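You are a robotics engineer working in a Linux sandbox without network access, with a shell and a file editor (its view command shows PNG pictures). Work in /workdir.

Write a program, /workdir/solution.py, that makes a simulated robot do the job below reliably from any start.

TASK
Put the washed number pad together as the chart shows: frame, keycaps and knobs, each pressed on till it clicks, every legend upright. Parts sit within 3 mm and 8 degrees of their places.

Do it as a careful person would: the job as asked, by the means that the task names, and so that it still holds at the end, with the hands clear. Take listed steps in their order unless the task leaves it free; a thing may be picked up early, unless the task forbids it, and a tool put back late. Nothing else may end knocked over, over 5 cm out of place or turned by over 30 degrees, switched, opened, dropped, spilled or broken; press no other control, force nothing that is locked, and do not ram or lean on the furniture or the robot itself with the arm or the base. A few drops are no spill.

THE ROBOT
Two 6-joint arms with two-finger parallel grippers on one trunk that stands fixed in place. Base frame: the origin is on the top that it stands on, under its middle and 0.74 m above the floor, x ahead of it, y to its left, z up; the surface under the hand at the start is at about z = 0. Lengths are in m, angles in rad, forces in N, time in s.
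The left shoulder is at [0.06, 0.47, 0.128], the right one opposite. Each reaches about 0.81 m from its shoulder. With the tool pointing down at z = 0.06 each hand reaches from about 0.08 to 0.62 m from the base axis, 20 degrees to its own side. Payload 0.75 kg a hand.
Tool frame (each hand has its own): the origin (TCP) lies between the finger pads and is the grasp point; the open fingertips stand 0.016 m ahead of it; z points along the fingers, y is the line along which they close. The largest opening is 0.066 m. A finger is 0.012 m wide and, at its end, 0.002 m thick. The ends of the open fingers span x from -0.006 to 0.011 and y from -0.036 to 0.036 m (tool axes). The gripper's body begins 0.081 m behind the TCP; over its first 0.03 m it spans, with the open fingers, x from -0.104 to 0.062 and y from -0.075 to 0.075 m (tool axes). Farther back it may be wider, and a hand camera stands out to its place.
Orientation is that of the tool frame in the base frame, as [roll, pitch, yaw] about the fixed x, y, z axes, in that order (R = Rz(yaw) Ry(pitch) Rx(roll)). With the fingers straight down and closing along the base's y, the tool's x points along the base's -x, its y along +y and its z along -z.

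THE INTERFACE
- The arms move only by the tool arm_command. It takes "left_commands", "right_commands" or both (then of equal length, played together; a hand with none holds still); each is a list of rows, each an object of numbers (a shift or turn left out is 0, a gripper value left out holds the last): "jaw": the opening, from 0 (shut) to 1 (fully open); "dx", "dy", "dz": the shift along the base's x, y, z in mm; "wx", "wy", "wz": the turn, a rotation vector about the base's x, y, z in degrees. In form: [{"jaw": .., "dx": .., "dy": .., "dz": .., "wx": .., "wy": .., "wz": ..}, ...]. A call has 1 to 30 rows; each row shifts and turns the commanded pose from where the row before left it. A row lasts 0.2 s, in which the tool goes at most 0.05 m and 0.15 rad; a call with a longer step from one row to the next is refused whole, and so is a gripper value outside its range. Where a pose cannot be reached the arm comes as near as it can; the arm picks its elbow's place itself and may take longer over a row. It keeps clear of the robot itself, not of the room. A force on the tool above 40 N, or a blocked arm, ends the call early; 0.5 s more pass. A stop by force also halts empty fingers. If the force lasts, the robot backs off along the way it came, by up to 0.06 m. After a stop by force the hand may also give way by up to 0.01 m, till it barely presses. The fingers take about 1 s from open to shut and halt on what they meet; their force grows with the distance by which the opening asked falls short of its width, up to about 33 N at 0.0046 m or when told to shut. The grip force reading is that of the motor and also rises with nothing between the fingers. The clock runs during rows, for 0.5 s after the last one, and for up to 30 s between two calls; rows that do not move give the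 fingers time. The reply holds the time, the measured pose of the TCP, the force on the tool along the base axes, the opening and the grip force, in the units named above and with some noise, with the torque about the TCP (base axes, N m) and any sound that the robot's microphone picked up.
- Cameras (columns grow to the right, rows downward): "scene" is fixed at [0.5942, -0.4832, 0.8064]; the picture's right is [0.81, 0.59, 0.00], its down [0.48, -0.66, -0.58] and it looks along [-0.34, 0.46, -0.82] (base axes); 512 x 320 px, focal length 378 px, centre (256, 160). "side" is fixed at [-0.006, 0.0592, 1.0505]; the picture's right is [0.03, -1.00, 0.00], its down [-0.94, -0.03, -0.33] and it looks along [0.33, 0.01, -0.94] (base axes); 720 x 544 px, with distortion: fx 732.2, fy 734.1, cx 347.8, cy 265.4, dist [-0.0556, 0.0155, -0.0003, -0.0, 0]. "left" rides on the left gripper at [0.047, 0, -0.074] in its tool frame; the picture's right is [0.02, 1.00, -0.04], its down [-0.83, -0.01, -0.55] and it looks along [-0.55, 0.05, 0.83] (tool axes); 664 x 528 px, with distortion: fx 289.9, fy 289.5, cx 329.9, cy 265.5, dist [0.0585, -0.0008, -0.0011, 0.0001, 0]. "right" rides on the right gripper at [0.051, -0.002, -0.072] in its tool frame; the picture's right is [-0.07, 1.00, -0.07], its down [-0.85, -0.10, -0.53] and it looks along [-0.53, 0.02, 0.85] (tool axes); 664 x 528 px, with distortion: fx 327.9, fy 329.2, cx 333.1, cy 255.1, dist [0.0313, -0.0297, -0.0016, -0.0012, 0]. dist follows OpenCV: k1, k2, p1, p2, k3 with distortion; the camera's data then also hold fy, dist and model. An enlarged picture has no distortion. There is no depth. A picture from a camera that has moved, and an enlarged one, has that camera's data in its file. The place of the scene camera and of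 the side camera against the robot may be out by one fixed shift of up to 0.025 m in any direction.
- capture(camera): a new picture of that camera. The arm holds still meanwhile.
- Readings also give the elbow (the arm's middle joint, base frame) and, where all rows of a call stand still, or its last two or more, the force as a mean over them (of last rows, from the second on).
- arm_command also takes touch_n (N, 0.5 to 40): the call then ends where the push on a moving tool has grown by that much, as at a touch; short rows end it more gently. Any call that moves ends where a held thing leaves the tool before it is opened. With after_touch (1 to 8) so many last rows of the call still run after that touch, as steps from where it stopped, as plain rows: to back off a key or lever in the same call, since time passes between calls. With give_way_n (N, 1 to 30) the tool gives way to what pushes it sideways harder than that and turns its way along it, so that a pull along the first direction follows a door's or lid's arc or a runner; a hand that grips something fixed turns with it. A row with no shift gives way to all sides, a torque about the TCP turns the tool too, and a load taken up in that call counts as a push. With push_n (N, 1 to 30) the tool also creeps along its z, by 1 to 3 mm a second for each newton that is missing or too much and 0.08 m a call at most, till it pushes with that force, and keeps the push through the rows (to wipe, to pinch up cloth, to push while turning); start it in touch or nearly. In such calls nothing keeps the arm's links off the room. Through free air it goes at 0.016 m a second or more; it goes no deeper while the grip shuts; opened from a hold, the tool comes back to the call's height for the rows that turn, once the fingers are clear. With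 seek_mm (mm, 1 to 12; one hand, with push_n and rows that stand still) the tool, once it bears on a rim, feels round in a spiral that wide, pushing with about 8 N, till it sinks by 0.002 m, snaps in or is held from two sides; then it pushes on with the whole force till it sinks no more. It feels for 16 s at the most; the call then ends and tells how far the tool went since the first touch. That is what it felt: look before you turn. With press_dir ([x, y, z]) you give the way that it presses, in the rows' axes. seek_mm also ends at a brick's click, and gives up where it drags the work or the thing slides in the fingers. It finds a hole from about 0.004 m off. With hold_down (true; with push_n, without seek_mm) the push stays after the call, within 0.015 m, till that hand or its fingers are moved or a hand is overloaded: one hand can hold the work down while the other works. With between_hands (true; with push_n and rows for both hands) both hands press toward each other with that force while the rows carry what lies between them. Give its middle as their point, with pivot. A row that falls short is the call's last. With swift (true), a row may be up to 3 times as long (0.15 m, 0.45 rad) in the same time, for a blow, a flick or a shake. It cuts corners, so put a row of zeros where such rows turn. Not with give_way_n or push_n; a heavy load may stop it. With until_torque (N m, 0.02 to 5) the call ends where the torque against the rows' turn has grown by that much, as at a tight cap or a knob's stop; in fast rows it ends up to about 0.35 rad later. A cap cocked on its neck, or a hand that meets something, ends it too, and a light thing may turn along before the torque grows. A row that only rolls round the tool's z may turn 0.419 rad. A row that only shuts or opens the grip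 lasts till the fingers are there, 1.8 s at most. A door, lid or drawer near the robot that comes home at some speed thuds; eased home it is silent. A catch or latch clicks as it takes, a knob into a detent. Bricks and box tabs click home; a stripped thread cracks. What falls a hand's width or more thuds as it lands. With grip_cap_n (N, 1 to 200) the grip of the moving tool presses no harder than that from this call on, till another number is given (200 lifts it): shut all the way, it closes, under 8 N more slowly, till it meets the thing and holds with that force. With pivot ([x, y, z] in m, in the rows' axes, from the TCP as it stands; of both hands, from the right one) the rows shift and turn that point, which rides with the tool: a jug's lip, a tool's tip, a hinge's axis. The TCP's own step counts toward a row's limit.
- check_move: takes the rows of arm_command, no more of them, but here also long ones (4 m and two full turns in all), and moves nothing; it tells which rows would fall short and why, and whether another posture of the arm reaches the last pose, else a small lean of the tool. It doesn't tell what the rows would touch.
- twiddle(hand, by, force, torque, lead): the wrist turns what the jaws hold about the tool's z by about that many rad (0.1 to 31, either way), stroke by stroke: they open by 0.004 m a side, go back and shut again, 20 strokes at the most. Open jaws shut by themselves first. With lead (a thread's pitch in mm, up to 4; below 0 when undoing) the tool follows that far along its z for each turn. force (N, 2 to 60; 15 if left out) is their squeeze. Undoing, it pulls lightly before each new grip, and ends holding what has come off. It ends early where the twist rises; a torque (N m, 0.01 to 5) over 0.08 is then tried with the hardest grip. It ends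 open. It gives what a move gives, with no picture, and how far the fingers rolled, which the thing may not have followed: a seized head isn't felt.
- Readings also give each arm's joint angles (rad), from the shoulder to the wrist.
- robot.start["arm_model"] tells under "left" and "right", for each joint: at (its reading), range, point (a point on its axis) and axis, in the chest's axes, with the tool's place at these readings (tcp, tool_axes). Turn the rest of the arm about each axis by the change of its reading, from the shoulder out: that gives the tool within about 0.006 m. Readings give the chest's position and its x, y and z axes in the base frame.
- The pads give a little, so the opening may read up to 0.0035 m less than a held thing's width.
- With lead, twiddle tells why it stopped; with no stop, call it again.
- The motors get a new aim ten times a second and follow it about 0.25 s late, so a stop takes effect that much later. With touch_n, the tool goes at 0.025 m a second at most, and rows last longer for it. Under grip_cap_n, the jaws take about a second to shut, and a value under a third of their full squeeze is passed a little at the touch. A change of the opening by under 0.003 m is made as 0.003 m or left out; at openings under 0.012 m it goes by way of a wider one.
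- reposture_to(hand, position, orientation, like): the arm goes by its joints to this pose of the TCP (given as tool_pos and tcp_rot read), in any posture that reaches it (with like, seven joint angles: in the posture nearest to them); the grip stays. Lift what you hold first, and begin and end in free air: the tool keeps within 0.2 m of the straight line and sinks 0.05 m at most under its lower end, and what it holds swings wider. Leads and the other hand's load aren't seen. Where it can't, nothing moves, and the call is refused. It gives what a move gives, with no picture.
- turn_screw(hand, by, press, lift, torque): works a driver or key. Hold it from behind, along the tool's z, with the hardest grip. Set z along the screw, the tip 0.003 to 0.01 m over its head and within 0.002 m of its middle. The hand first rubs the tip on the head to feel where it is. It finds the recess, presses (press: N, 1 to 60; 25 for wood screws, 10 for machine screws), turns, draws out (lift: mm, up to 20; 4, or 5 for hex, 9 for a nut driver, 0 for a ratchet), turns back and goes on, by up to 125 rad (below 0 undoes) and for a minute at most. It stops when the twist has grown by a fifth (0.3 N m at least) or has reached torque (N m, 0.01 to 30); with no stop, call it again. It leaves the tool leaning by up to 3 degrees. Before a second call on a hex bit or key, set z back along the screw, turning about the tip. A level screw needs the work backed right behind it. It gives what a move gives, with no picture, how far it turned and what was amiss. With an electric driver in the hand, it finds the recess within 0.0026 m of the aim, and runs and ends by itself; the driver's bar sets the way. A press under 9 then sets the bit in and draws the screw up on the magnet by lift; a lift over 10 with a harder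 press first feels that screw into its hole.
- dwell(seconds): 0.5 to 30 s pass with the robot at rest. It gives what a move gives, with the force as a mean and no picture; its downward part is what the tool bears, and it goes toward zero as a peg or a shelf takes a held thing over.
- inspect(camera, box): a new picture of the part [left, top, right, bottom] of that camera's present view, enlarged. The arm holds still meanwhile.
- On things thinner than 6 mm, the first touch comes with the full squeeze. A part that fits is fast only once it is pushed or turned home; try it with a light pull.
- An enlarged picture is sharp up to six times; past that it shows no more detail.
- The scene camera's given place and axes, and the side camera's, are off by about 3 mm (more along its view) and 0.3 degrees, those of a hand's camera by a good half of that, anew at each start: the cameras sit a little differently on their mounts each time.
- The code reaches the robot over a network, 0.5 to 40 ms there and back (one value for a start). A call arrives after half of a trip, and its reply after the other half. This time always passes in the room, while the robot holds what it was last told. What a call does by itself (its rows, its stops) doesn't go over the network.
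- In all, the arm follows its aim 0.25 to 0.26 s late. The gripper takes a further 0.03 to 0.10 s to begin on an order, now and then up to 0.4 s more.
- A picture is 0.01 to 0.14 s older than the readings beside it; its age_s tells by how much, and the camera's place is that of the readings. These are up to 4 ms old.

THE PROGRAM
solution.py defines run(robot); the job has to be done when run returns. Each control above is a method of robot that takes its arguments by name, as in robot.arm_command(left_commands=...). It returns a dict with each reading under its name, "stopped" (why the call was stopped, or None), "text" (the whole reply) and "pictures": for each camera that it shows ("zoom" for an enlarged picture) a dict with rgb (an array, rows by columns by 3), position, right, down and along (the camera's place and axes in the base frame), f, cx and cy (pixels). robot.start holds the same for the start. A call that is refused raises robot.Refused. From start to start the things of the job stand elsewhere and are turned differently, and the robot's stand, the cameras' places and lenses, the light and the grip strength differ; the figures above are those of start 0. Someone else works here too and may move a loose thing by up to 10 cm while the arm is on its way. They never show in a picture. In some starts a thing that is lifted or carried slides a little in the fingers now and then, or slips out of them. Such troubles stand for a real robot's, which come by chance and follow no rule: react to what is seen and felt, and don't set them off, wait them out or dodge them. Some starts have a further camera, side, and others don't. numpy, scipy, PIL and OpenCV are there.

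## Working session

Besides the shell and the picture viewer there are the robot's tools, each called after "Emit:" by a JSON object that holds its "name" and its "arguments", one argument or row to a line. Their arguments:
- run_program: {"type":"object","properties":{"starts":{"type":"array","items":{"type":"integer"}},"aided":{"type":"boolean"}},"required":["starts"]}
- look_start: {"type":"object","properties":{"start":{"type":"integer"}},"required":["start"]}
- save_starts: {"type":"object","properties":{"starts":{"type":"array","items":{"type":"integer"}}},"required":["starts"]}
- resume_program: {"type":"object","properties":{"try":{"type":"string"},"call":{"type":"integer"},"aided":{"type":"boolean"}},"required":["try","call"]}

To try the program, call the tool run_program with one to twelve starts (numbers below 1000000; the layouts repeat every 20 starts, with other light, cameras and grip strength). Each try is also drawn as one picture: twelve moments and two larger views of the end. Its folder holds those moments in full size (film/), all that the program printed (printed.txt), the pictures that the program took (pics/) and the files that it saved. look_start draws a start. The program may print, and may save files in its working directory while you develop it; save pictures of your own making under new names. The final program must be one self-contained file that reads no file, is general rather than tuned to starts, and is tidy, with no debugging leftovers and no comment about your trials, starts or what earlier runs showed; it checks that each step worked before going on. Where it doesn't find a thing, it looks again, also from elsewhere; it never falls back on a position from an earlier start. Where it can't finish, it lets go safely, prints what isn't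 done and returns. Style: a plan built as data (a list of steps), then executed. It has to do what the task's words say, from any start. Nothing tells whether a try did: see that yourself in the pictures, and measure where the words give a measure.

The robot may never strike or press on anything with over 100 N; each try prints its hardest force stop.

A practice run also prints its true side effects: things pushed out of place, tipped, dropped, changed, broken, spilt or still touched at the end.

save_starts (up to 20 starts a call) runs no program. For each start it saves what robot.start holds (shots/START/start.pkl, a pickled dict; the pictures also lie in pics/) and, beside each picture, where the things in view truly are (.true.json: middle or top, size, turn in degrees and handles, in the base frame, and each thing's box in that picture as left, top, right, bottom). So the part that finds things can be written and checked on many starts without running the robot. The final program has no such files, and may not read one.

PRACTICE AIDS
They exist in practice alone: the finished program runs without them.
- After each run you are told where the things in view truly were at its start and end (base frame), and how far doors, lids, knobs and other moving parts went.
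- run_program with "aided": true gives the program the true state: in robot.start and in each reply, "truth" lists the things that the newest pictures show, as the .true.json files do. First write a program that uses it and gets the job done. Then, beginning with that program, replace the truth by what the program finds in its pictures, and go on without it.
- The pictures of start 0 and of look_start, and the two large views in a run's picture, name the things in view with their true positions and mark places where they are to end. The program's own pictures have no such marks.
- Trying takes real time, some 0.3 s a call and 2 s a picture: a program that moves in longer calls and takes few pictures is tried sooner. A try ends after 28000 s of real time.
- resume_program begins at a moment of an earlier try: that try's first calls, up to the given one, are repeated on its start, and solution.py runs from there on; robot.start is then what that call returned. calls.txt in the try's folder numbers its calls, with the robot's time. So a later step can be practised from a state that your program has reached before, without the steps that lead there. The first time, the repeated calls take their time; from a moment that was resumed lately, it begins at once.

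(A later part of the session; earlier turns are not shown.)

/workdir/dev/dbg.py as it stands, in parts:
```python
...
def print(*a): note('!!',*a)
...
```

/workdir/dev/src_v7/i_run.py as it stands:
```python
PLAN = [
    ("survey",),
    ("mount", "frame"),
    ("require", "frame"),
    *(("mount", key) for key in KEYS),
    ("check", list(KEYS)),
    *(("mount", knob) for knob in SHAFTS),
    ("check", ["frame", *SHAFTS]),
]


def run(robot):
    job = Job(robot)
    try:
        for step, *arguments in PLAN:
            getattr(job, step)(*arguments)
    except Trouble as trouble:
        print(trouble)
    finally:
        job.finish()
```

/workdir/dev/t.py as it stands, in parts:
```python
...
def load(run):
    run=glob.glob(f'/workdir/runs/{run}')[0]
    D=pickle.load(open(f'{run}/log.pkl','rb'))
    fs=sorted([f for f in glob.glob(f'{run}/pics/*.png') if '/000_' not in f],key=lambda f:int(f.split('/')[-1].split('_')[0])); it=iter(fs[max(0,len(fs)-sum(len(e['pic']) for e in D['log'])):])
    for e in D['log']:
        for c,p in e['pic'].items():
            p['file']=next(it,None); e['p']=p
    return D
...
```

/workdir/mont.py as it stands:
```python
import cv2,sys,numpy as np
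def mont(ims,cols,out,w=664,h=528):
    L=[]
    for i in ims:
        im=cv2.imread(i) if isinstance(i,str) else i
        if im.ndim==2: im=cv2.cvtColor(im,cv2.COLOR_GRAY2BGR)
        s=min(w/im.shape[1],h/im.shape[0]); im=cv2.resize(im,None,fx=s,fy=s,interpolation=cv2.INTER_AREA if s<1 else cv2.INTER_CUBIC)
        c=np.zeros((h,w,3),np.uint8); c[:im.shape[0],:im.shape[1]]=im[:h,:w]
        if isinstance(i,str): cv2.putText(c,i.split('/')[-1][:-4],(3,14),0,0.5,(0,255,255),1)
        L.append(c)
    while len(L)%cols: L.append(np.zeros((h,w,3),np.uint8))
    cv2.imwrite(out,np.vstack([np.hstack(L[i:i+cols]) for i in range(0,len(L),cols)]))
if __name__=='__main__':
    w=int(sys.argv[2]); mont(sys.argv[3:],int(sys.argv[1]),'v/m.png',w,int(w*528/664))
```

```bash
cd /workdir; cat src/d_aparts.py; cat dev/dbg.py
```

```text
# ---------------------------------------------------------------- the parts

# The parts' measures are those of a pad with this key pitch; `unit` is what one of them is in metres.
PITCH = 19.05
# Column and row of each key, in an order in which no cap has to go between two others.
KEYS = {"Num": (0, 0), "/": (1, 0), "x": (2, 0),
        "7": (0, 1), "8": (1, 1), "9": (2, 1),
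        "4": (0, 2), "5": (1, 2), "6": (2, 2),
        "1": (0, 3), "2": (1, 3), "3": (2, 3),
        "0": (0.5, 4), "Del": (2, 4),
        "-": (3, 0), "+": (3, 1.5), "Enter": (3, 3.5)}
LIGHT_INK = ("Num", "/", "x", "-", "+", "Enter")
SHAFTS = {"left knob": (-21.8, 65.6), "right knob": (21.8, 65.6)}
PINS = [(x, y) for x in (-43.85, 43.85) for y in (-52.55, 75.5)]
PLATE_HEIGHT = 21.3

# The outlines of the upright legends: loops of x, y bytes, 19.8 to the unit, in base 85.
LEGENDS = {
    "Num": ";T_-h<Lv6^^X38W1?Law4;%s;0r~y%_3-fX?fUH- 9~~d)E9oo=E)X*mI1@b!J?Kj4Obb*MSrS|fUFl!vYUpYYWE)l<N)<#LJsvb2Efy#"
           "p mo1eYmgu18qUod;!06EE&@IO<#45x6rz`",
    "/": "9AyS&0%GB|<Fop*{<a=q",
    "x": "A3YpA03qQ$)HBsB@DkJW-sa=x{sJB5Deo%u4-hIYDlz",
    "-": "!#2Yp#vV2vI3YMTHaN#P",
    "7": "I$_0N#Yo3S8%6#X?e^i(;Isj>1k(=m8xcE2",
    "8": "^aKk85dawX7~B=q3(fM)>(b`h<n8A8?Ee ^h^j$6GIj_6)OxM0UY%m>L}?y>_z {bSx;)K|(%$34m?)EeUu(+SD`!|}u8#njTm=ePm27Pu|"
         "LIn_JuGXg0K8xSfQG$=PaGE6I09$o",
    "9": "%AL%NH;y)+%%1 `AG{!6FnF#7atQA3=RMa_6zP1=osWA=soa7 0%GZ3)m6wv!!O7V(*ND~>+}2b4EY!X8UYpJ5ZDLN|IYBx<lo5J%*@!n;<"
         ")p)4z?x5Gut`*IV3MfB~%+*",
    "+": "`9SwQ_8-+9)C|`N^a%F^_vQ!V3+M|54hSp>E*L5u3?B+U",
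    "4": "3_lI>3-H_U+Vu 2x7kSz1hIm3fB$P4z((@Ew(MxFxNxaMC?NFFYqk$EMW",
    "5": "&SJ*}<plN)2M!em8}Sy~3DEM;=-A=o!{Nf+$I;cm=C}a09lJ5gJKa6`I1DKt87BZK=^*Jv?Mg99GfXmICu0",
    "6": "%bv}RH;y=+HlWR* `wImN4+j_j8uc3G7TFHb1kL%+@zm$&>i_Tt {$t}>(@MuD#sA9Q*2w9(2DKcyEyXz4JMuULGY%>kA0H7S0V47p=M&`>"
         "=rQg-_C)|m3`ZI{GCVauE>I*|5@7",
    "1": "6=L>b%tg&E@I&=O_R;dq%+1Qm%d|YSKej&18_gHb",
    "2": "+gr;^#XZF{<1y(z@I?ek5<nF$3mfA0%G|=s!nQcJIMD0T^4}c;F&Z{4Ha#&+B3ln(^<w",
    "3": "_+#Z?)mF(y#W><K?L_xT2}ck?6*Lnj2_5bk?E>%s1^*HH8SNO|5Yzn6>($}s#O1=^$j;cl?6wBA8n`FEF~>O5JLop~Dg_k|B^56oH7YhZGf"
         "5{`5n%",
    "Enter": "E)OshHx)Y(Jqj)f Z5(GDVHjK+QyNt5U+-WHV-jr? GaV@zA`>6~C+|7yL-0rUK>0NDF8D0}NC8R)Ll^ @*CzH-51y!&l%C}+wR;8;}"
             "hr;?F{Yj@a_5T`40 3nvC0{~G@l1P})B3+xr^8u1bO5fB&?8W<5B5G4 l_{0(#O=lM!}q24q57c&qz1nR!3n<*q!6JMq8+6l!5_pT!z"
             "c",
    "0": "{7MH%5J43)7#tY<6W|Qf0?+i&>)GV{<Q?cY@J0 `C{K&&q~E8#Q(|O*2U<!0JIvrEY3FUI2bcKCsGq%",
    "Del": "5Dym_BN{6eE(t6K5(W 7$pcF{}cQL{_q3k4BZ;pDcLsQJ?k*-C*>RD66_HAKKwomHybY^CM5 t}Mwa(k0m%+W*z`%j>`Btm>;O nmd@=#"
           "M;u`-Q(!*?gQ=?<|^7W%sB Q$SHYQQTnKW87msU_b",
}


class Part:
    """A part to be pressed on. Its origin is in its underside; `pose` is where it was last seen.

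    Heights over the pad's plate: it rests loosely at `rests` and is fast at `home`; `approach` lists pairs of heights,
    at which it is looked at and lined up on its way down. In the fingers it takes a force of `push`.
    Its seat gives by `travel`; stopped more than `leeway` too high, it has missed the seat.
    `measure` gives its pose in a view, within a distance and so many degrees of a guess, or None.
    """

    turns, lean_rise, clicks_in_hand = [0.0], 4 * MM, False

    def __init__(self, name, unit, centre, height, rests, home, approach, push, travel=0.0, leeway=1.5):
        self.name, self.unit, self.push = name, unit, push
        self.pose, self.seated, self.fast, self.failures, self.lost_at = None, False, False, 0, np.array([0.25, 0, 0])
        self.centre, self.approach = np.array(centre) * unit, np.array(approach) * unit
        self.height, self.rests, self.home = height * unit, rests * unit, home * unit
        self.travel, self.leeway = travel * unit, leeway * unit

    def place(self):
        """Its origin on the pad, once it is seated."""
        return np.r_[self.centre, self.home if self.fast else self.rests]

    def seat(self, pad, z):
        return pad @ shift(*self.centre, z)

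    def corners(self):
        return np.vstack(self.solids)

    def radius(self):
        return norm(self.corners()[:, :2]).max()

    def distance(self, T, points):
        """How far these points are from its footprint at T."""
        return from_box(act(inv(T), points), self.corners())

    def presses(self):
        """Yields where the fingertips can press on it, the tool's yaw, its opening, and a cost."""
        for yaw in np.arange(0, 360, 30) * DEG:
            yield self.height * UP, yaw, 0.0, 0.0

    def other_faces(self):
        """The ways it may lie after a fall."""
        return []

    def likeliest(self, view, poses, T, known):
        """Which of these poses fits a view best, without straying far from T. T is good along the `known` axes."""
        return max(poses, key=lambda P: view.agreement(self.shape, P) - norm((P - T)[:3, 3] * known) / 0.03
                   - 1.5 * tilt_of(inv(T) @ P))


class Cap(Part):
    clicks_in_hand = True

    def __init__(self, key, unit):
        column, row = KEYS[key]
        super().__init__(key, unit, ((column - 1.5) * PITCH, (2 - row) * PITCH), 12, 7.7, 6.7, [(15.5, 9)], 29, 4)
        x, y = self.stretch = [PITCH * (place % 1) for place in KEYS[key]]
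        low, top = (oblong(-a - x, a + x, -a - y, a + y, z) * unit for a, z in ((9.04, 0), (7.08, 12)))
        self.solids = [np.vstack([low, top])]
        self.hollows = [oblong(-a, a, -b, b, 0) * unit for a, b in ((8.05 + x, 8.05 + y), (2.1, 2.1))]
        self.outline, self.legend = Shape().wall(low, top).block(low, top), Shape()
        loops = [np.frombuffer(base64.b85decode(text), np.int8).reshape(-1, 2) for text in LEGENDS[key].split()]
        for loop in loops:
            self.legend.loop(np.c_[loop / 19.8, np.full(len(loop), 12.45)] * unit)
        self.shape = Shape().wall(low, top).join(self.legend, 0)
        ink = cv2.fillPoly(np.zeros((264, 264), np.float32), [loop * [1, -1] + 132 for loop in loops], 1)
        ink = cv2.GaussianBlur(cv2.resize(ink, (44, 44), interpolation=cv2.INTER_AREA), (0, 0), 0.9)
        self.ink = self.pattern(ink) * (1 if key in LIGHT_INK else -1)

    @staticmethod
    def pattern(image):
        image = image - cv2.GaussianBlur(image, (0, 0), 8)
        return (image - image.mean()) / (image.std() + 1e-6)

    def likeness(self, view, T):
        """How well the top of a cap at T shows this legend, from -1 to 1."""
        face = view.flat(T @ shift(z=12.45 * self.unit), 132 / 19.8 * self.unit, 44)[..., 1]
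        return np.mean(self.pattern(face) * self.ink)

    def read(self, view, T):
        """The likeness and the pose of the best way round for this legend."""
        quarters = (0, 2) if any(self.stretch) else (0, 1, 2, 3)
        poses = [T @ pose(rz(k * np.pi / 2)) for k in quarters]
        return max(((self.likeness(view, P), P) for P in poses), key=lambda item: item[0])

    def measure(self, view, T, radius, turn, known):
        """The legend tells the line of sight; the edges then tell how far along it the cap is."""
        yaws, poses = fan(turn, 5), []
        for tilt_doubt, enough in ((0.003, 0.6), (0.05, 0.3)):
            for shape in (self.outline, self.shape, self.legend):
                _, rough = self.read(view, locate(view, shape, T, yaws, radius, 0.04, tilt_doubt)[0])
                rough = at_height(view, fit([view], self.legend, rough, doubts(0.001), (6, 3))[0], T[2, 3], self.height)
                guesses = [farther(view, rough, factor, self.height) for factor in np.linspace(0.94, 1.06, 7)]
                poses += [fit([view], self.shape, guess, doubts(tilt_doubt), (4, 3))[0] for guess in guesses]
            seen = self.likeliest(view, poses, T, known)
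            if view.agreement(self.shape, seen) > enough and self.likeness(view, seen) > 0.7:
                return seen
        return None

    def other_faces(self):
        sides = [Toppled(self, yaw, 99.3, 180) for yaw in (0, 90)[:1 + any(self.stretch)]]
        return sides + [Toppled(self, 90 * bool(self.stretch[0]), 180, 45 + 45 * any(self.stretch))]

    def grips(self):
        """Yields the fingertips' place, the tool's yaw, the width there, and a cost."""
        for k in range(4):
            yield 4.4 * self.unit * UP, k * np.pi / 2, (16.7 + 2 * self.stretch[1 - k % 2]) * self.unit, 0.0


class Knob(Part):
    turns = np.arange(0, 360, 30) * DEG

    def __init__(self, name, unit):
        super().__init__(name, unit, SHAFTS[name], 15, 10.9, 8.2, [(21, 18.5)], 4, leeway=3)
        low, top = ring(8.9, 0, n=32) * unit, ring(8.9, 14.1, n=32) * unit
        self.solids, self.hollows = [np.vstack([low, top])], [ring(3.2) * unit]
        self.outline = self.shape = Shape().wall(low, top, True).block(low[::8], top[::8]).block(low[4::8], top[4::8])
        self.rim = Shape().loop(top)

    def likeness(self, view, T):
        """How well a light disc without a hole shows at T, from -1 to 1."""
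        face = np.log(view.flat(T @ shift(z=14.1 * self.unit), 12 * self.unit, 48)[..., 0] + 6)
        radii, slope = norm(np.dstack(np.indices(face.shape)) - 23.5) / 2, np.hypot(*np.gradient(face))
        if slope[abs(radii - 3.1) < 0.8].mean() > 3 * slope[abs(radii - 6) < 1].mean() + 0.015:
            return -1.0
        return np.corrcoef(face.ravel(), radii.ravel() < 8.9)[0, 1]

    def measure(self, view, T, radius, turn, known):
        """Its wall mirrors the room; where that doesn't show, it is found by its top and taken to be as high as T."""
        seen, share = locate(view, self.shape, T, [0], radius, 0.04, 0.001)
        if share < 0.62:
            seen = at_height(view, locate(view, self.rim, T, [0], radius, 0, 0.001)[0], T[2, 3], self.height)
            if share + 2 * self.likeness(view, seen) < 1.45:
                return None
        return pose(T[:3, :3], seen[:3, 3])

    def other_faces(self):
        return [Toppled(self, 0, 90, 90), Toppled(self, 0, 180, 0)]

    def grips(self):
        for yaw in self.turns:
            yield 5 * self.unit * UP, yaw, 17.8 * self.unit, 0.0


class Frame(Part):
    lean_rise = 7 * MM

    def __init__(self, unit):
        super().__init__("frame", unit, (0, 0), 7.6, 2.1, 0.45, [(21, 19), (8.5, 5.5)], 2, leeway=3.5)
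        outer = [oblong(-48.55, 48.55, -57.4, 81.4, z) * unit for z in (0, 7.6)]
        window = [oblong(-39.6, 39.6, -49.05, 49.05, z) * unit for z in (0, 7.6)]
        self.outer, self.window = outer[1], window[1]
        self.outline = self.shape = Shape().wall(*outer).wall(*(loop[::-1] for loop in window))
        for k in range(4):
            self.shape.block(*(np.array([a[k - 1], a[k], b[k], b[k - 1]]) for a, b in zip(outer, window)))
        self.solids = self.shape.blocks.reshape(4, 8, 3)
        for centre in SHAFTS.values():
            self.shape.loop(ring(4.12, 7.6, centre) * unit)
        for centre in PINS:
            self.shape.loop(ring(2.02, 7.6, centre, 8) * unit)

    def corners(self):
        return np.vstack([np.linspace(self.outer[k - 1], self.outer[k], 6) for k in range(4)]) - self.height * UP

    def distance(self, T, points):
        return np.maximum(super().distance(T, points), -from_box(act(inv(T), points), self.window))

    def measure(self, view, T, radius, turn, known):
        """Where it doesn't show plainly at the slant of T, it may have sagged in the fingers."""
        seen, share = locate(view, self.shape, T, fan(turn, 4), radius, 0.04, 0.003)
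        if share > 0.75 and abs(seen[2, 3] - T[2, 3]) < 2 * MM:
            return seen
        sagged = [nudged(T, np.r_[0, 0, -drop * MM, np.array(slant) * DEG])
                  for drop in (0, 3, 6) for slant in itertools.product((-3, 0, 3), repeat=3)]
        poses = [fit([view], self.shape, slid(view, P, pixels, self.height), doubts(0.05), (12, 8, 5, 3, 2))[0]
                 for _, pixels, P in hunt(view, self.shape, sagged, 6 * MM)[:12]]
        seen = self.likeliest(view, [seen, fit([view], self.shape, seen, doubts(0.05))[0], *poses], T, known)
        return seen if max(share, view.agreement(self.shape, seen)) > 0.55 else None

    def presses(self):
        """Pressed at one side it only tips, so the open fingers bridge a corner of its window."""
        for side in (-1, 1):
            for angle in np.array([30, 45, 60]) * DEG:
                x, y = np.array([42.5, 52.5]) * self.unit - (WIDE / 2 + MM) * np.array([np.sin(angle), np.cos(angle)])
                for flip in (0, np.pi):
                    yield np.array([side * x, y, self.height]), side * angle + flip, WIDE, abs(angle - 45 * DEG)

    def grips(self):
        for side in (-1, 1):
            for facing in (-1, 1):
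                for y in (-28, -3, 25):
                    yield (np.array([side * 44.08, y, 1]) * self.unit, -facing * np.pi / 2, 8.95 * self.unit,
                           abs(y - 11 - 14 * facing) / 40)
            yield np.array([0, -53.2, 1]) * self.unit, (1 + side) * np.pi / 2, 8.35 * self.unit, 1.5
            yield np.array([0, 65.2, 1]) * self.unit, (1 + side) * np.pi / 2, 32.35 * self.unit, 1.5


class Toppled(Part):
    """A cap or knob that lies on another face, with its top tipped toward x. Its origin is under its middle.

    Turned by more than `span` degrees either way, it looks the same again.
    """

    turns = ()

    def __init__(self, part, yaw, angle, span):
        R = rot([0, angle * DEG, 0]) @ rz(yaw * DEG)
        corners = part.corners() @ R.T
        super().__init__(part.name, part.unit, (0, 0), np.ptp(corners[:, 2]) / part.unit, 0, 0, [], 0)
        lying, edges = pose(R, -np.r_[corners.mean(0)[:2], corners[:, 2].min()]), Shape().join(part.outline, 0)
        for loop in part.hollows:
            edges.add(loop, np.roll(loop, -1, 0), -UP, -UP)
        self.solids, self.failures, self.span = [act(lying, part.corners())], part.failures, span
        ends, faces = np.swapaxes(act(lying, edges.ends), 0, 1), np.swapaxes(edges.faces @ R.T, 0, 1)
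        self.shape = Shape().add(*ends, *faces, edges.smooth)

    def find(self, view, T, radius, turn):
        """How surely it lies near T and as high as T, and its pose. In doubt, it points the way that T does."""
        turn = min(turn, self.span)
        if turn > 90:
            same, opposite = (self.find(view, turned(T, angle), radius, 90) for angle in (0, np.pi))
            return same if same[0] > opposite[0] - 0.05 else opposite
        seen, _ = locate(view, self.shape, T, fan(turn, 5), radius, 0, 0.003)
        sureness = view.agreement(self.shape, seen) - abs(seen[2, 3] - T[2, 3]) / 0.04
        return sureness, pose((seen if turn else T)[:3, :3], at_height(view, seen, T[2, 3], self.height / 2)[:3, 3])

    def measure(self, view, T, radius, turn, known):
        sureness, seen = self.find(view, T, radius, turn)
        return seen if sureness > 0.1 else None

    def grips(self):
        for yaw in (0, np.pi):
            yield np.array([-2, 0, 3.5]) * self.unit, yaw, np.ptp(self.corners()[:, 1]), 0.0

    def tipped_back(self, angle):
        """Its pose over its origin, once it is turned that far toward upright."""
        R = rot([0, -angle, 0])
        return pose(R, -np.r_[(self.corners() @ R.T).mean(0)[:2], (self.corners() @ R.T)[:, 2].min()])


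def pad_shape(unit, seated=()):
    """The pad's edges with these parts on it. Its origin is the middle of the keys, on the plate."""
    shape, names = Shape(), [part.name for part in seated]
    for part in seated:
        shape.join(part.outline, part.place())
    if "frame" not in names:
        shape.loop(oblong(-38.9, 38.9, -48.4, 48.4, 0) * unit).loop(oblong(-48.6, 48.6, -57.2, 80.8, -1.1) * unit)
    for key, (column, row) in KEYS.items():
        if key not in names:
            shape.loop((oblong(-3.25, 3.25, -2.8, 2.8, 6) + [(column - 1.5) * PITCH, (2 - row) * PITCH, 0]) * unit)
    for name, centre in SHAFTS.items():
        if "frame" in names and name not in names:
            shape.loop(ring(1.3, 16.6, centre, 6) * unit)
    return shape


# ---- development layer
import zlib, pickle, time, traceback
class Spy:
    def __init__(s,robot):
        s._r=robot; s.start=robot.start; s.Refused=robot.Refused; s.log=[]; s.n=0; s.truth=robot.start.get('truth'); s.tag=None; s.f=open('notes.txt','w')
    def __getattr__(s,name):
        def call(**k):
            r=getattr(s._r,name)(**k); s.n+=1
            if r.get('truth'): s.truth=r['truth']
            extra=[l for l in r['text'].split('\n') if not l.startswith(('t:','left_','right_','chest','taken','stops so far','head pan')) and 'joints allow' not in l and 'times;' not in l]
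            if (extra or r['stopped']) and not (name=='check_move' and 'short' not in r['text']): note('  ',name,r['stopped'],extra)
            s.log.append(dict(n=s.n,name=name,tag=s.tag,args=k,read={a:b for a,b in r.items() if a not in('pictures','truth')},pic={c:{a:b for a,b in p.items() if a!='rgb'} for c,p in r.get('pictures',{}).items()}))
            return r
        return call
    def thing(s,name): return [t for t in s.truth if t['name'].startswith(name)][0]
def fmt(a):
    if isinstance(a,np.ndarray): return '['+' '.join('%.1f'%v for v in a.ravel())+']'
    return '%.2f'%a if isinstance(a,(float,np.floating)) else str(a)
def note(*a): SPY.f.write('[%d] '%SPY.n+' '.join(map(fmt,a))+'\n'); SPY.f.flush()
def six(T): return np.r_[T[:3,3]/MM,rotvec(T[:3,:3])/DEG]
_look=Arm.picture
def look(self,*a,**k):
    v=_look(self,*a,**k); v.entry=SPY.log[-1]; v.entry.update(pose=v.pose.copy(),tool=self.tool(),q=self.joints()-self.offsets,lens=self.lens.copy(),arm=self.name,gap=self.gap(),fits=[]); return v
Arm.picture=look
_fit=fit
def fit(views,shape,T,*a,**k):
    T,share=_fit(views,shape,T,*a,**k)
    for v in views: v.entry['fits'].append((dict(vars(shape)),T,share)); v.entry['clear']=zlib.compress(v.clear.tobytes()); v.entry['pose']=v.pose.copy()
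    return T,share
_settle=Arm.settle
def settle(self,T,*a,**k):
    n=SPY.n; p=k.get('point',TIP); b=self.miss(T,p); _settle(self,T,*a,**k); note('    settle',b/MM,'->',self.miss(T,p)/MM,rotvec(T[:3,:3]@self.tool()[:3,:3].T)/DEG,SPY.n-n)
Arm.settle=settle
_run=run
def run(robot):
    global SPY
    SPY=Spy(robot); t0=time.time()
    try: _run(SPY)
    except Exception: note(traceback.format_exc()); print(traceback.format_exc()[-600:])
    note('real',time.time()-t0,'cpu',time.process_time())
    dump()
_ls=least_squares
def least_squares(*a,**k):
    r=_ls(*a,**k); note('cal',r.x[:12]/DEG,r.x[12:15]/MM,r.x[15]/DEG,r.x[16]*100,'n',(len(r.fun)-12)//6,'rms',r.fun[12:].reshape(-1,6).std(0)); return r
LAST=[0]
_locate=locate
def locate(view,shape,T,*a,**k):
    P,s=_locate(view,shape,T,*a,**k)
    LAST[0]=s
    if SPY.tag is None and s<.8: note('   loc',len(shape.ends),s,six(inv(T)@P))
    return P,s
_print=print
def print(*a): note('!!',*a)
def wrapm(cls,name,pre=None,post=None):
    f=getattr(cls,name)
    def g(self,*a,**k):
        if pre: pre(self,*a)
        r=f(self,*a,**k)
        if post: post(self,r,*a)
        return r
    setattr(cls,name,g)
def _job(s,*a):
    global JOB; JOB=s; s.cur=None
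wrapm(Job,'survey',_job)
def dump(): pickle.dump(dict(log=SPY.log,start={k:v for k,v in SPY.start.items() if k!='pictures'}),open('log.pkl','wb'))
def _mount(s,n): SPY.tag=n; s.cur=s.parts[n]; note('=====',n,'t',time.process_time())
wrapm(Job,'mount',_mount)
def _stock0(s,V):
    s._tag=SPY.tag; SPY.tag='quiet'
    for v in V: v.entry.update(pose=v.pose.copy(),tag='tile' if s._tag is None else 'tile%d'%SPY.n,tint=v.arm.table_tint,unit=s.unit,table=s.room.table,room=dict(vars(s.room)))
def _stock1(s,r,V):
    SPY.tag=s._tag; note('stock missing',[p.name for p in s.loose() if p.pose is None],'s',s.unit/MM,'unknown',*[p[:2]/MM for p in s.unknown])
    for v in V: v.entry['fits']=[]
wrapm(Job,'take_stock',_stock0,_stock1)
wrapm(Job,'choose',None,lambda s,r,p:note('choose',r[0].arm.name,'at',p.pose[:3,3]/MM,'pt',act(r[0].tool,TIP)/MM,'lean %d'%(r[0].lean/DEG),'cost',r[0].take_cost,r[0].seat_cost,None if r[1] is None else r[1][:2,3]/MM))
def rel(arm): return six(inv(JOB.cur.seat(JOB.room.pad,0)@pose(rz(JOB.held.seat_turn)))@arm.tool()@inv(JOB.held.tool))
def force(arm): return rz(-arm.joints()[0])@arm.read('wrist_force')
wrapm(Arm,'bear',None,lambda s,r,T,f,*a:note('    bear',f,rz(-s.joints()[0])@-s.miss(T)/MM,'F',force(s)))
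wrapm(Arm,'press',None,lambda s,r,T,f,*a:note('    pressed',rz(-s.joints()[0])@-s.miss(T)/MM,'F',force(s),'drift',s.drift/DEG))
wrapm(Arm,'open_to',None,lambda s,r,g:note('    gap',g/MM,s.gap()/MM))
wrapm(Job,'on_seat',None,lambda s,r,p,T,*a:note('  on_seat',r,six(inv(p.seat(s.room.pad,0))@T)*np.r_[[MM/s.unit]*3,1,1,1]))
def _see0(s,arm,p,*a): s._was=p.pose
wrapm(Job,'see',_see0,lambda s,r,arm,p,*a:note('   see',r,six(inv(s._was)@p.pose),'share',LAST[0]))
def _pad0(s,*a): s._was=s.room.pad
wrapm(Job,'see_pad',_pad0,lambda s,r,*a:note('   pad',r,six(inv(s._was)@s.room.pad),'share',LAST[0]))
wrapm(Job,'see_in_hand',None,lambda s,r,p,g:note('   held',act(g.tool,TIP)/MM,'roll',g.tool[2,1]/DEG))
def _lg(s,g):
    if isinstance(s.cur,Cap) and s.cur.fast:
        try: s.see_in_hand(s.cur,g)
        except Trouble: pass
wrapm(Job,'let_go',_lg)
_find=Toppled.find
def find(s,v,T,*a):
    r=_find(s,v,T,*a); note('    find',r[0],six(inv(T)@r[1]),'h',s.height/MM); v.entry.update(what=s.name,place=T[:3,3],unit=s.unit); return r
Toppled.find=find
wrapm(Job,'examine',None,lambda s,r,p,T:note('examine',r and r.height/MM,p.pose is not None))
wrapm(Job,'take',lambda s,p,g:isinstance(p,Toppled) and note('take',g.arm.name,g.tool[0,2],g.take_cost))
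def _chk(s,n): SPY.tag='check'; note('===== check t',time.process_time())
wrapm(Job,'check',_chk)
wrapm(Job,'finish',None,lambda s,r:_print('not fast',[p.name for p in s.parts.values() if not p.fast]))
```

```bash
cd /workdir/dev; python3 d1.py 032_start54 left 862 880; python3 - <<'E'
from t import *
D=load('032_start54')
for e in D['log']:
    if 866<=e['n']<=877 or 1440<=e['n']<=1450:
        r=e['read']
        print(e['n'],e['name'],list(e['args'])[:2],len(e['args'].get('left_commands',[])),r.get('left_tool_pos'),r.get('left_tcp_rot'),r.get('left_wrist_force'),r.get('left_joint angles'),r.get('left_elbow'))
E
sed -n 520,570p ../runs/032_start54/notes.txt | cut -c1-200; sed -n 85,105p ../runs/032_start56/notes.txt | cut -c1-200
```

```text
 865 16 [ -2 121] dq [-80.69  11.19  19.67   0.46 -30.61] lag [ -0.02  -0.02   0.39  -0.20  -0.53   0.40] Fz 6 z 87
 869  8 [ -5 130] dq [-22.19  -2.56   9.07   9.75  15.41] lag [ -0.29  -1.10   0.17   0.09   0.21  -0.36] Fz -1 z 76
 873 31 [ 37 100] dq [122.73  41.72 -30.20 -81.87 -16.25] lag [  0.12   0.05  -0.85  -0.77  -0.24  -0.13] Fz 3 z 38
 875  6 [40 93] dq [ -0.06  -2.47  -0.63   1.72   0.36] lag [  0.07  -1.47  -0.34  -0.32   0.23  -0.04] Fz -8 z 53
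 876  6 [39 94] dq [  1.33  -1.27   0.72   1.25   1.24] lag [  0.16  -1.40   0.57  -0.21   0.07  -0.01] Fz -6 z 59
 877  6 [37 94] dq [  0.06  -2.29  -0.18   1.58   0.39] lag [  0.16  -1.60  -0.23   0.05   0.12  -0.11] Fz -7 z 76
 880 25 [ 1 79] dq [-64.21 -35.25 -14.80  76.32  41.48] lag [ -0.32  -1.48  -0.72   0.35   0.24  -0.24] Fz -4 z 284
866 inspect ['camera', 'box'] 0 None None None None None
867 check_move ['left_commands'] 6 None None None None None
868 check_move ['left_commands'] 7 None None None None None
869 arm_command ['left_commands'] 7 [0.0412, 0.3214, 0.0758] [2.766, -0.227, 1.735] [-2.3, -9.9, -1.1] [1.965, -0.276, 0.0, 2.473, -0.206, 1.339, 0.602] [0.0689, 0.4919, 0.433]
870 inspect ['camera', 'box'] 0 None None None None None
871 check_move ['left_commands'] 28 None None None None None
872 check_move ['left_commands'] 28 None None None None None
873 arm_command ['left_commands'] 30 [0.4929, 0.3812, 0.0378] [2.749, -0.913, -0.773] [-10.3, -0.1, 2.7] [-0.176, 0.454, 0.0, 1.946, 1.222, 1.056, 1.164] [0.242, 0.502, 0.372]
874 arm_command ['left_commands'] 4 [0.552, 0.4165, 0.0325] [2.536, -0.904, -0.302] [3.7, 0.6, 3.0] [-0.227, 0.55, 0.0, 1.836, 1.389, 0.981, 1.318] [0.262, 0.517, 0.353]
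875 arm_command ['left_commands'] 5 [0.5546, 0.4169, 0.0528] [2.553, -0.914, -0.318] [-1.8, -0.9, -7.9] [-0.227, 0.506, 0.0, 1.826, 1.36, 0.988, 1.363] [0.2529, 0.5151, 0.3609]
876 arm_command ['left_commands'] 5 [0.5486, 0.4251, 0.0593] [2.541, -0.908, -0.307] [12.9, 2.2, -6.2] [-0.25, 0.487, 0.0, 1.838, 1.335, 1.011, 1.382] [0.2471, 0.518, 0.3652]
877 arm_command ['left_commands'] 5 [0.5479, 0.4259, 0.0759] [2.536, -0.901, -0.295] [-1.6, -1.2, -7.4] [-0.251, 0.445, 0.0, 1.834, 1.307, 1.018, 1.443] [0.2369, 0.5159, 0.3729]
1440 inspect ['camera', 'box'] 0 None None None None None
1441 inspect ['camera', 'box'] 0 None None None None None
1442 arm_command ['left_commands'] 5 [0.0887, 0.1876, 0.0533] [-3.131, 0.009, -2.732] [0.5, -0.3, 19.5] [1.478, -0.061, 0.0, 2.267, -0.014, 0.929, 1.895] [0.0641, 0.4289, 0.4311]
1443 arm_command ['left_commands'] 4 [0.0896, 0.1851, 0.0529] [-3.128, 0.014, -2.733] [2.3, 9.4, 19.9] [1.48, -0.054, 0.0, 2.26, -0.021, 0.927, 1.899] [0.064, 0.4269, 0.431]
1444 arm_command ['left_commands'] 4 [0.0887, 0.1872, 0.0522] [-3.115, 0.012, -2.726] [5.7, -7.2, 24.3] [1.484, -0.066, 0.0, 2.278, -0.024, 0.909, 1.911] [0.063, 0.4311, 0.4307]
1445 arm_command ['left_commands'] 4 [0.0872, 0.1899, 0.0507] [-3.119, 0.014, -2.728] [6.8, -3.3, 32.3] [1.487, -0.07, 0.0, 2.286, -0.024, 0.908, 1.915] [0.063, 0.4319, 0.431]
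1446 inspect ['camera', 'box'] 0 None None None None None
1447 inspect ['camera', 'box'] 0 None None None None None
1448 arm_command ['left_commands'] 4 [0.0873, 0.1893, 0.051] [-3.115, 0.012, -2.73] [-0.8, 2.3, 0.5] [1.487, -0.07, 0.0, 2.288, -0.024, 0.902, 1.913] [0.063, 0.4319, 0.431]
1449 arm_command ['left_commands'] 5 [0.0852, 0.1911, 0.0624] [-3.124, 0.007, -2.728] [0.0, 0.3, -8.8] [1.489, -0.098, 0.0, 2.272, -0.014, 0.951, 1.909] [0.0619, 0.4399, 0.4321]
1450 arm_command ['left_commands'] 5 [0.0866, 0.1891, 0.0813] [-3.117, 0.007, -2.724] [0.6, 0.1, -8.0] [1.487, -0.133, 0.0, 2.236, -0.017, 1.018, 1.911] [0.062, 0.451, 0.433]
[1403]    see True [-2.1 -1.6 -2.6 0.1 0.0 -0.2] share 1.00
[1406]     settle [-1.3 0.1 -1.7] -> [-0.7 0.5 0.2] [0.1 -0.4 -0.0] 1
[1407]     gap 0.00 15.80
[1408]    see True [-0.1 -0.1 0.8 0.2 -0.2 0.2] share 0.90
[1408]    held [0.0 -0.1 3.8] roll 5.18
[1409]     gap 21.77 22.00
[1410]     settle [-0.1 -0.1 0.7] -> [-0.1 -0.0 0.2] [0.3 -0.4 0.2] 1
[1411]     gap 0.00 15.80
[1412]    see True [-0.3 -0.1 -0.0 -0.0 -0.1 0.1] share 0.90
[1412]    held [0.1 -0.2 4.3] roll 5.42
[1419]     bear 2 [-0.1 0.0 -1.7] F [-14.0 -1.1 1.9]
[1420]     pressed [0.2 0.2 -1.0] F [-11.8 0.3 -3.3] drift [0.0 -0.0 -0.1 -0.0 0.0 -0.0]
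[1421]     gap 19.00 18.70
[1426]    see True [0.7 -1.4 -2.0 0.2 -0.2 0.2] share 1.00
[1426] choose left at [220.9 1.3 -9.0] pt [0.0 0.0 4.4] lean 0 cost 0.00 0.45 None
[1431]    see True [-2.6 3.7 4.0 0.2 0.1 0.0] share 1.00
[1433]     settle [0.1 0.1 -0.0] -> [0.1 0.1 -0.0] [-0.1 0.1 0.1] 0
[1434]     gap 0.00 15.50
[1435]    see True [-0.1 -0.4 0.1 0.3 0.2 -0.1] share 0.92
[1435]    held [0.1 0.1 4.2] roll -0.22
[1440]    see True [0.0 -0.0 -0.0 0.0 0.0 -0.0] share 0.94
[1440]    held [0.1 0.1 4.2] roll -0.24
[1441]    pad True [-0.5 0.1 0.3 -0.2 0.1 0.0] share 0.94
[1445]     settle [-1.2 1.7 -5.3] -> [0.1 -0.5 -2.6] [1.5 0.8 -0.2] 3
[1446]    see True [-0.1 0.1 1.1 1.5 7.5 -0.6] share 0.94
[1446]    held [-0.2 0.1 3.1] roll -7.66
[1447]    pad True [0.7 0.6 -0.3 0.0 -0.1 0.1] share 0.94
[1448]    arm_command stopped in row 4 (left hand): the force on the tool passed its limit at 40 N (the readings are from after the stop); the commanded pose is now the measured one ['stopped in row 4
[1448] !! the left arm stopped: stopped in row 4 (left hand): the force on the tool passed its limit at 40 N (the readings are from after the stop); the commanded pose is now the measured one
[1461]     bear 2 [0.6 0.7 1.5] F [-1.6 0.1 13.7]
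[1463]     pressed [0.7 0.6 1.5] F [-6.8 -0.4 0.0] drift [0.1 0.1 0.0 -0.1 -0.0 0.2]
[1465]     gap 19.30 18.70
[1472]    see True [0.3 -0.1 0.5 -0.3 0.1 0.6] share 1.00
[1473] choose left at [119.9 99.7 -6.4] pt [0.0 0.0 4.4] lean 0 cost 0.58 0.45 None
[1477]    see True [-0.2 -0.1 -0.0 -0.1 0.1 -0.1] share 1.00
[1483]     settle [-0.4 0.4 -2.4] -> [-0.1 -0.2 -0.2] [-0.6 0.1 0.1] 2
[1485]     gap 0.00 15.50
[1486]    see True [-0.0 0.6 0.7 -0.4 0.2 -0.5] share 0.94
[1486]    held [0.2 -0.6 4.1] roll 0.40
[1494]    see True [-0.0 -0.0 -0.1 -0.2 0.1 0.3] share 0.90
[1494]    held [0.2 -0.7 4.2] roll 0.28
[1495]    pad True [-0.3 -0.7 0.4 -0.1 -0.0 -0.2] share 0.97
[1498]     settle [-2.7 3.9 -5.0] -> [-0.8 0.0 -3.2] [1.8 0.7 -0.3] 2
[1499]    see True [-0.1 0.2 0.9 2.8 6.7 -0.9] share 0.96
[1499]    held [-0.1 -0.7 3.3] roll -6.41
[1500]    pad True [-0.2 0.8 -0.1 0.0 -0.0 0.1] share 0.95
[1502]    arm_command stopped in row 3 (left hand): the force on the tool passed its limit at 40 N (the readings are from after the stop); the commanded pose is now the measured one ['stopped in row 3
[1502] !! the left arm stopped: stopped in row 3 (left hand): the force on the tool passed its limit at 40 N (the readings are from after the stop); the commanded pose is now the measured one
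[1515]     bear 2 [0.4 0.0 1.1] F [3.6 0.3 16.6]
[1517]     pressed [1.1 -0.3 1.4] F [-0.7 -0.7 -1.9] drift [0.1 -0.2 0.3 -0.2 -0.3 0.2]
[1519]     gap 19.30 19.10
[292]     settle [0.2 1.6 -0.3] -> [-0.5 -1.5 -0.2] [-0.3 0.0 0.6] 10
[294]     gap 0.00 15.00
[295]    see True [0.5 -0.7 -1.2 2.3 -1.7 -0.4] share 1.00
[295]    held [0.2 -0.7 7.1] roll 6.64
[297]     gap 20.85 20.90
[307]     settle [3.1 0.2 -1.4] -> [2.0 0.3 -1.0] [0.6 -1.2 0.9] 10
[309]     gap 0.00 15.00
[310]    see True [-0.0 -0.1 2.6 0.2 -0.1 0.4] share 1.00
[310]    held [0.1 -0.4 4.5] roll 5.97
[312]     gap 20.85 20.60
[320]     settle [2.9 -0.2 1.0] -> [0.2 -0.4 0.4] [0.8 -0.4 0.5] 8
[322]     gap 0.00 14.60
[323]    see True [-0.7 -0.8 -3.0 0.1 0.1 0.4] share 1.00
[323]    held [0.2 1.4 8.7] roll 5.18
[325]     gap 20.85 20.60
[331]    arm_command stopped in row 4 (right hand): the force on the tool passed its limit at 40 N (the readings are from after the stop); the commanded pose is now the measured one ['stopped in row 4
[331] !! the right arm stopped: stopped in row 4 (right hand): the force on the tool passed its limit at 40 N (the readings are from after the stop); the commanded pose is now the measured one
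[339]    check_move None ["right hand would fall short: row 7 (row 7: the arm would meet the robot's body; short by 0.031 m and 0.0 rad; no clear posture reaches the last pose from here; it does with 
[340]    check_move None ["right hand would fall short: row 5, 7, 8 (row 5: the arm would meet the robot's body; short by 0.006 m and 0.017 rad; no clear posture reaches the last pose from here; it do
[341]    check_move None ["right hand would fall short: row 6, 8, 9 (row 6: the arm would meet the robot's body; short by 0.003 m and 0.0 rad; no clear posture reaches the last pose from here; it does
[342]    check_move None ["right hand would fall short: row 6, 8, 9 (row 6: the arm would meet the robot's body; short by 0.004 m and 0.0 rad; no clear posture reaches the last pose from here; it does
```

```bash
cd /workdir; ls runs/032_start54 runs/032_start54/film; cat src/b_hand.py src/i_run.py; cat src/f_survey.py
```

```text
runs/032_start54:
calls.txt
film
film.png
log.pkl
notes.txt
pics
printed.txt
solution.py

runs/032_start54/film:
00_0s.png
01_77s.png
02_196s.png
03_380s.png
04_719s.png
05_995s.png
06_1364s.png
07_1863s.png
08_2541s.png
09_2967s.png
10_3471s.png
11_4005s.png
# ---------------------------------------------------------------- the hand

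WIDE = 66 * MM
TIP = np.array([2.5, 0, 16]) * MM
SQUEEZE = 2.3 * MM
HAND = np.vstack([np.linspace(a, b, 4) * [1, side, 1] * MM for side in (1, -1) for a, b in (
    ((-6, 18, 16), (-25, 60, -66)), ((11, 18, 16), (28, 60, -66)), ((-28, 77, -69), (30, 77, -69)),
    ((-28, 77, -81), (-104, 32, -81)), ((30, 77, -69), (66, 22, -62)), ((-104, 0, -81), (-104, 32, -125)),
    ((-28, 77, -110), (-45, 45, -200)), ((62, 45, -110), (45, 45, -200)))])
BODY = HAND[HAND[:, 2] < -30 * MM]


def fingertips(gap):
    """The edges of the fingertips that the hand's camera sees against the room, in the tool frame."""
    near, far, outer = np.array([[9.3, -0.15, 16], [-1.1, -0.15, 16], [9.3, 1.45, 16]]) * MM + [0, gap / 2, 0]
    back = np.array([[-2.7, 0.85, -12], [2.7, 4.5, -12]]) * MM
    shape = Shape()
    for side in ([1, 1, 1], [1, -1, 1]):
        shape.add(np.array([near, far, near, outer]) * side,
                  np.array([far, far + back[0], outer, outer + back[1]]) * side, -UP, -UP)
    return shape


def finger_hulls(gap):
    points = np.array([[10, -0.7, 16], [-1.8, -0.7, 16], [10, 2, 16], [22, 21, -34], [27, 60, -45],
                       [-23, 3, -69], [0, 60, -69]]) * MM + [0, gap / 2, 0]
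    return points, points * [1, -1, 1]


def hold(point, yaw, lean=0.0, roll=0.0):
    """The tool pose with the fingertips at a point, pointing down, leaning about the line along which they close."""
    return pose(rz(yaw) @ rot([roll, 0, 0]) @ rot([0, np.pi + lean, 0]), point) @ shift(*-TIP)


def above(T):
    return shift(z=14 * MM) @ T


def hover(T):
    return shift(z=18 * MM) @ T @ shift(z=-12 * MM)


# ---------------------------------------------------------------- the plan

PLAN = [
    ("wake",),
    ("survey",),
    ("mount", "frame"),
    ("require", "frame"),
    *(("mount", key) for key in KEYS),
    ("check", list(KEYS)),
    *(("mount", knob) for knob in SHAFTS),
    ("check", ["frame", *SHAFTS]),
]


def run(robot):
    job = Job(robot)
    try:
        for step in PLAN:
            job.carry_out(*step)
    except SETBACKS as setback:
        print(setback)
    finally:
        job.finish()
# ---------------------------------------------------------------- finding things from above

def tint(rgb):
    """How red and how blue each pixel is against its green."""
    logs = np.log(rgb + 6)
    return logs[..., ::2] - logs[..., 1:2]


def disc(radius):
    return cv2.getStructuringElement(cv2.MORPH_ELLIPSE, (2 * int(radius) + 1,) * 2)


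class Mosaic:
    """Views laid together on a level plane. `red` and `blue` are tints against the table's."""

    GRAIN = 2 * MM

    def __init__(self, views, z):
        x, y = np.meshgrid(np.arange(-0.1, 0.72, self.GRAIN), np.arange(-0.62, 0.62, self.GRAIN), indexing="ij")
        self.points = np.dstack([x, y, np.full_like(x, z)])
        layers, steepest = np.zeros((*x.shape, 3), np.float32), np.zeros(x.shape)
        for view in views:
            px = view.project(self.points)
            steep = sample(view.clear, px, cv2.BORDER_CONSTANT) / norm(view.pose[:3, 3] - self.points)
            better = steep > steepest
            rgb = view.rgb
            own = np.dstack([tint(cv2.blur(rgb, (3, 3))) - view.arm.table_tint, cv2.dilate(rgb[..., 0], disc(2))])
            layers[better] = sample(own, px)[better]
            steepest[better] = steep[better]
        self.red, self.blue, self.glow = np.moveaxis(layers, -1, 0)
        self.bare = (steepest > 0) & (self.red + self.blue < 0.17) & (self.red < 0.3)
        self.covered = (steepest > 0) & ~self.bare

    def peak(self, score):
        at = np.unravel_index(score.argmax(), score.shape)
        return score[at], self.points[at]

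    def switches(self):
        """How plainly a field of small red spots on a dark ground shows, and its middle."""
        spots = (self.red > 0.7) & (cv2.morphologyEx(self.glow, cv2.MORPH_TOPHAT, disc(3)) > 0.3 * self.glow)
        return self.peak(cv2.GaussianBlur(spots.astype(np.float32), (0, 0), 0.03 / self.GRAIN))

    def chart(self):
        """The pose of the middle of the chart's lower edge, and its width, or None."""
        row, column = np.indices(self.bare.shape, np.float32)
        before_print = np.roll(cv2.blur((self.red > 0.7).astype(np.float32), (60, 50)), -25, 0) > 0.02
        before_print = (0.6 + 0.4 * before_print) * (self.points[..., 0] > 0.25)
        best = (0.2, None)
        for slope in np.tan(np.arange(-30, 30.1, 0.5) * DEG):
            skewed = np.dstack([column, row - slope * self.points[..., 1] / self.GRAIN])
            bare, covered = (sample(mask.astype(np.float32), skewed, cv2.BORDER_CONSTANT)
                             for mask in (self.bare, self.covered))
            edge = np.mean([np.roll(bare, n, 0) * np.roll(covered, -n, 0) for n in (1, 2, 4, 7, 10, 13)], 0)
            score, middle = self.peak(cv2.blur(edge, (200, 1), borderType=cv2.BORDER_CONSTANT) * before_print)
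            if score > best[0]:
                best = (score, slope, middle, np.roll(covered, -5, 0)[self.points[:, 0, 0] == middle[0]])
        if best[1] is None:
            return None
        _, slope, middle, behind = best
        behind = cv2.morphologyEx((behind > 0.5).astype(np.uint8), cv2.MORPH_CLOSE, np.ones((1, 5)))
        _, labels = cv2.connectedComponents(behind)
        y = self.points[0, :, 1]
        ends = y[np.isin(labels[0], labels[0, abs(y - middle[1]) < 0.18]) & (labels[0] > 0)][[0, -1]]
        ends = np.clip(ends, middle[1] + np.array([-0.26, 0.2]), middle[1] + np.array([-0.2, 0.26]))
        centre = [middle[0] - slope * ends.mean(), ends.mean(), middle[2]]
        return pose(rz(np.arctan(slope)), centre), np.ptp(ends) * np.hypot(1, slope)

    def table_bounds(self):
        """How far the bare table is seen to reach along each of Room.WAYS."""
        bare = cv2.morphologyEx(self.bare.astype(np.uint8), cv2.MORPH_OPEN, disc(6))[::3, ::3] > 0
        return (self.points[::3, ::3][bare] @ Room.WAYS.T).max(0)

    def frame(self, frame, allowed):
        """The rough pose of the blue frame, or None."""
        blue = ((self.blue - np.maximum(self.red, 0) > 0.3) & allowed).astype(np.float32)
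        found = []
        for yaw in np.arange(0, 360, 6) * DEG:
            stencil = np.zeros((121, 121), np.float32)
            for loop, value in ((frame.outer * 1.15, -0.4), (frame.outer, 1), (frame.window, -0.4)):
                corners = np.round((loop @ rz(yaw).T)[:, 1::-1] / self.GRAIN + 60)
                cv2.fillConvexPoly(stencil, corners.astype(np.int32), value)
            match = cv2.filter2D(blue, -1, stencil / (stencil > 0).sum(), borderType=cv2.BORDER_CONSTANT)
            score, middle = self.peak(match)
            found.append((score, pose(rz(yaw), middle)))
        score, T = max(found, key=lambda item: item[0])
        return T if score > 0.35 else None

    def blobs(self, allowed):
        """Places where a small part may lie: small things on the table, and small bright ones on anything else."""
        bright = self.glow > 1.7 * cv2.morphologyEx(self.glow, cv2.MORPH_OPEN, disc(7)) + 5
        places = []
        for mask, least in ((cv2.morphologyEx(self.covered.astype(np.uint8), cv2.MORPH_OPEN, disc(1)), 30),
                            (cv2.dilate((bright & self.covered).astype(np.uint8), disc(1)), 8)):
            _, _, stats, centres = cv2.connectedComponentsWithStats(mask * allowed)
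            for area, (column, row) in zip(stats[:, 4], centres):
                if least < area < 400:
                    place = self.points[0, 0] + np.array([row, column, 0]) * self.GRAIN
                    if all(norm(place - other) > 14 * MM for other in places):
                        places.append(place)
        return places


def identify(view, place, parts, radius):
    """Which of these caps and knobs stands upright near that place: (how surely, part, pose), or None."""
    found, outlines = [], {}
    for part in parts:
        if isinstance(part, Cap):
            kind = tuple(part.stretch)
            if kind not in outlines:
                yaws = np.arange(0, 180 if any(kind) else 90, 6) * DEG
                outlines[kind] = locate(view, part.outline, shift(*place), yaws, radius)[0]
            likeness, T = part.read(view, outlines[kind])
            found.append((likeness, part, T))
        else:
            T, share = locate(view, part.rim, shift(*place), [0], radius)
            found.append((min(share, part.likeness(view, T)) - 0.15, part, T))
    sureness, part, T = max(found, key=lambda item: item[0])
    return (sureness, part, at_height(view, T, place[2], part.height)) if sureness > 0.6 else None
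```

```bash
cd /workdir; python3 - <<'E'
import cv2
a=cv2.imread('runs/032_start54/film/00_0s.png'); print(a.shape)
b=cv2.imread('runs/032_start54/film/05_995s.png')
import numpy as np
cv2.imwrite('v/m.png',cv2.resize(np.hstack([a,b]),None,fx=1600/(a.shape[1]*2),fy=1600/(a.shape[1]*2)))
E
```

```text
(400, 640, 3)
```

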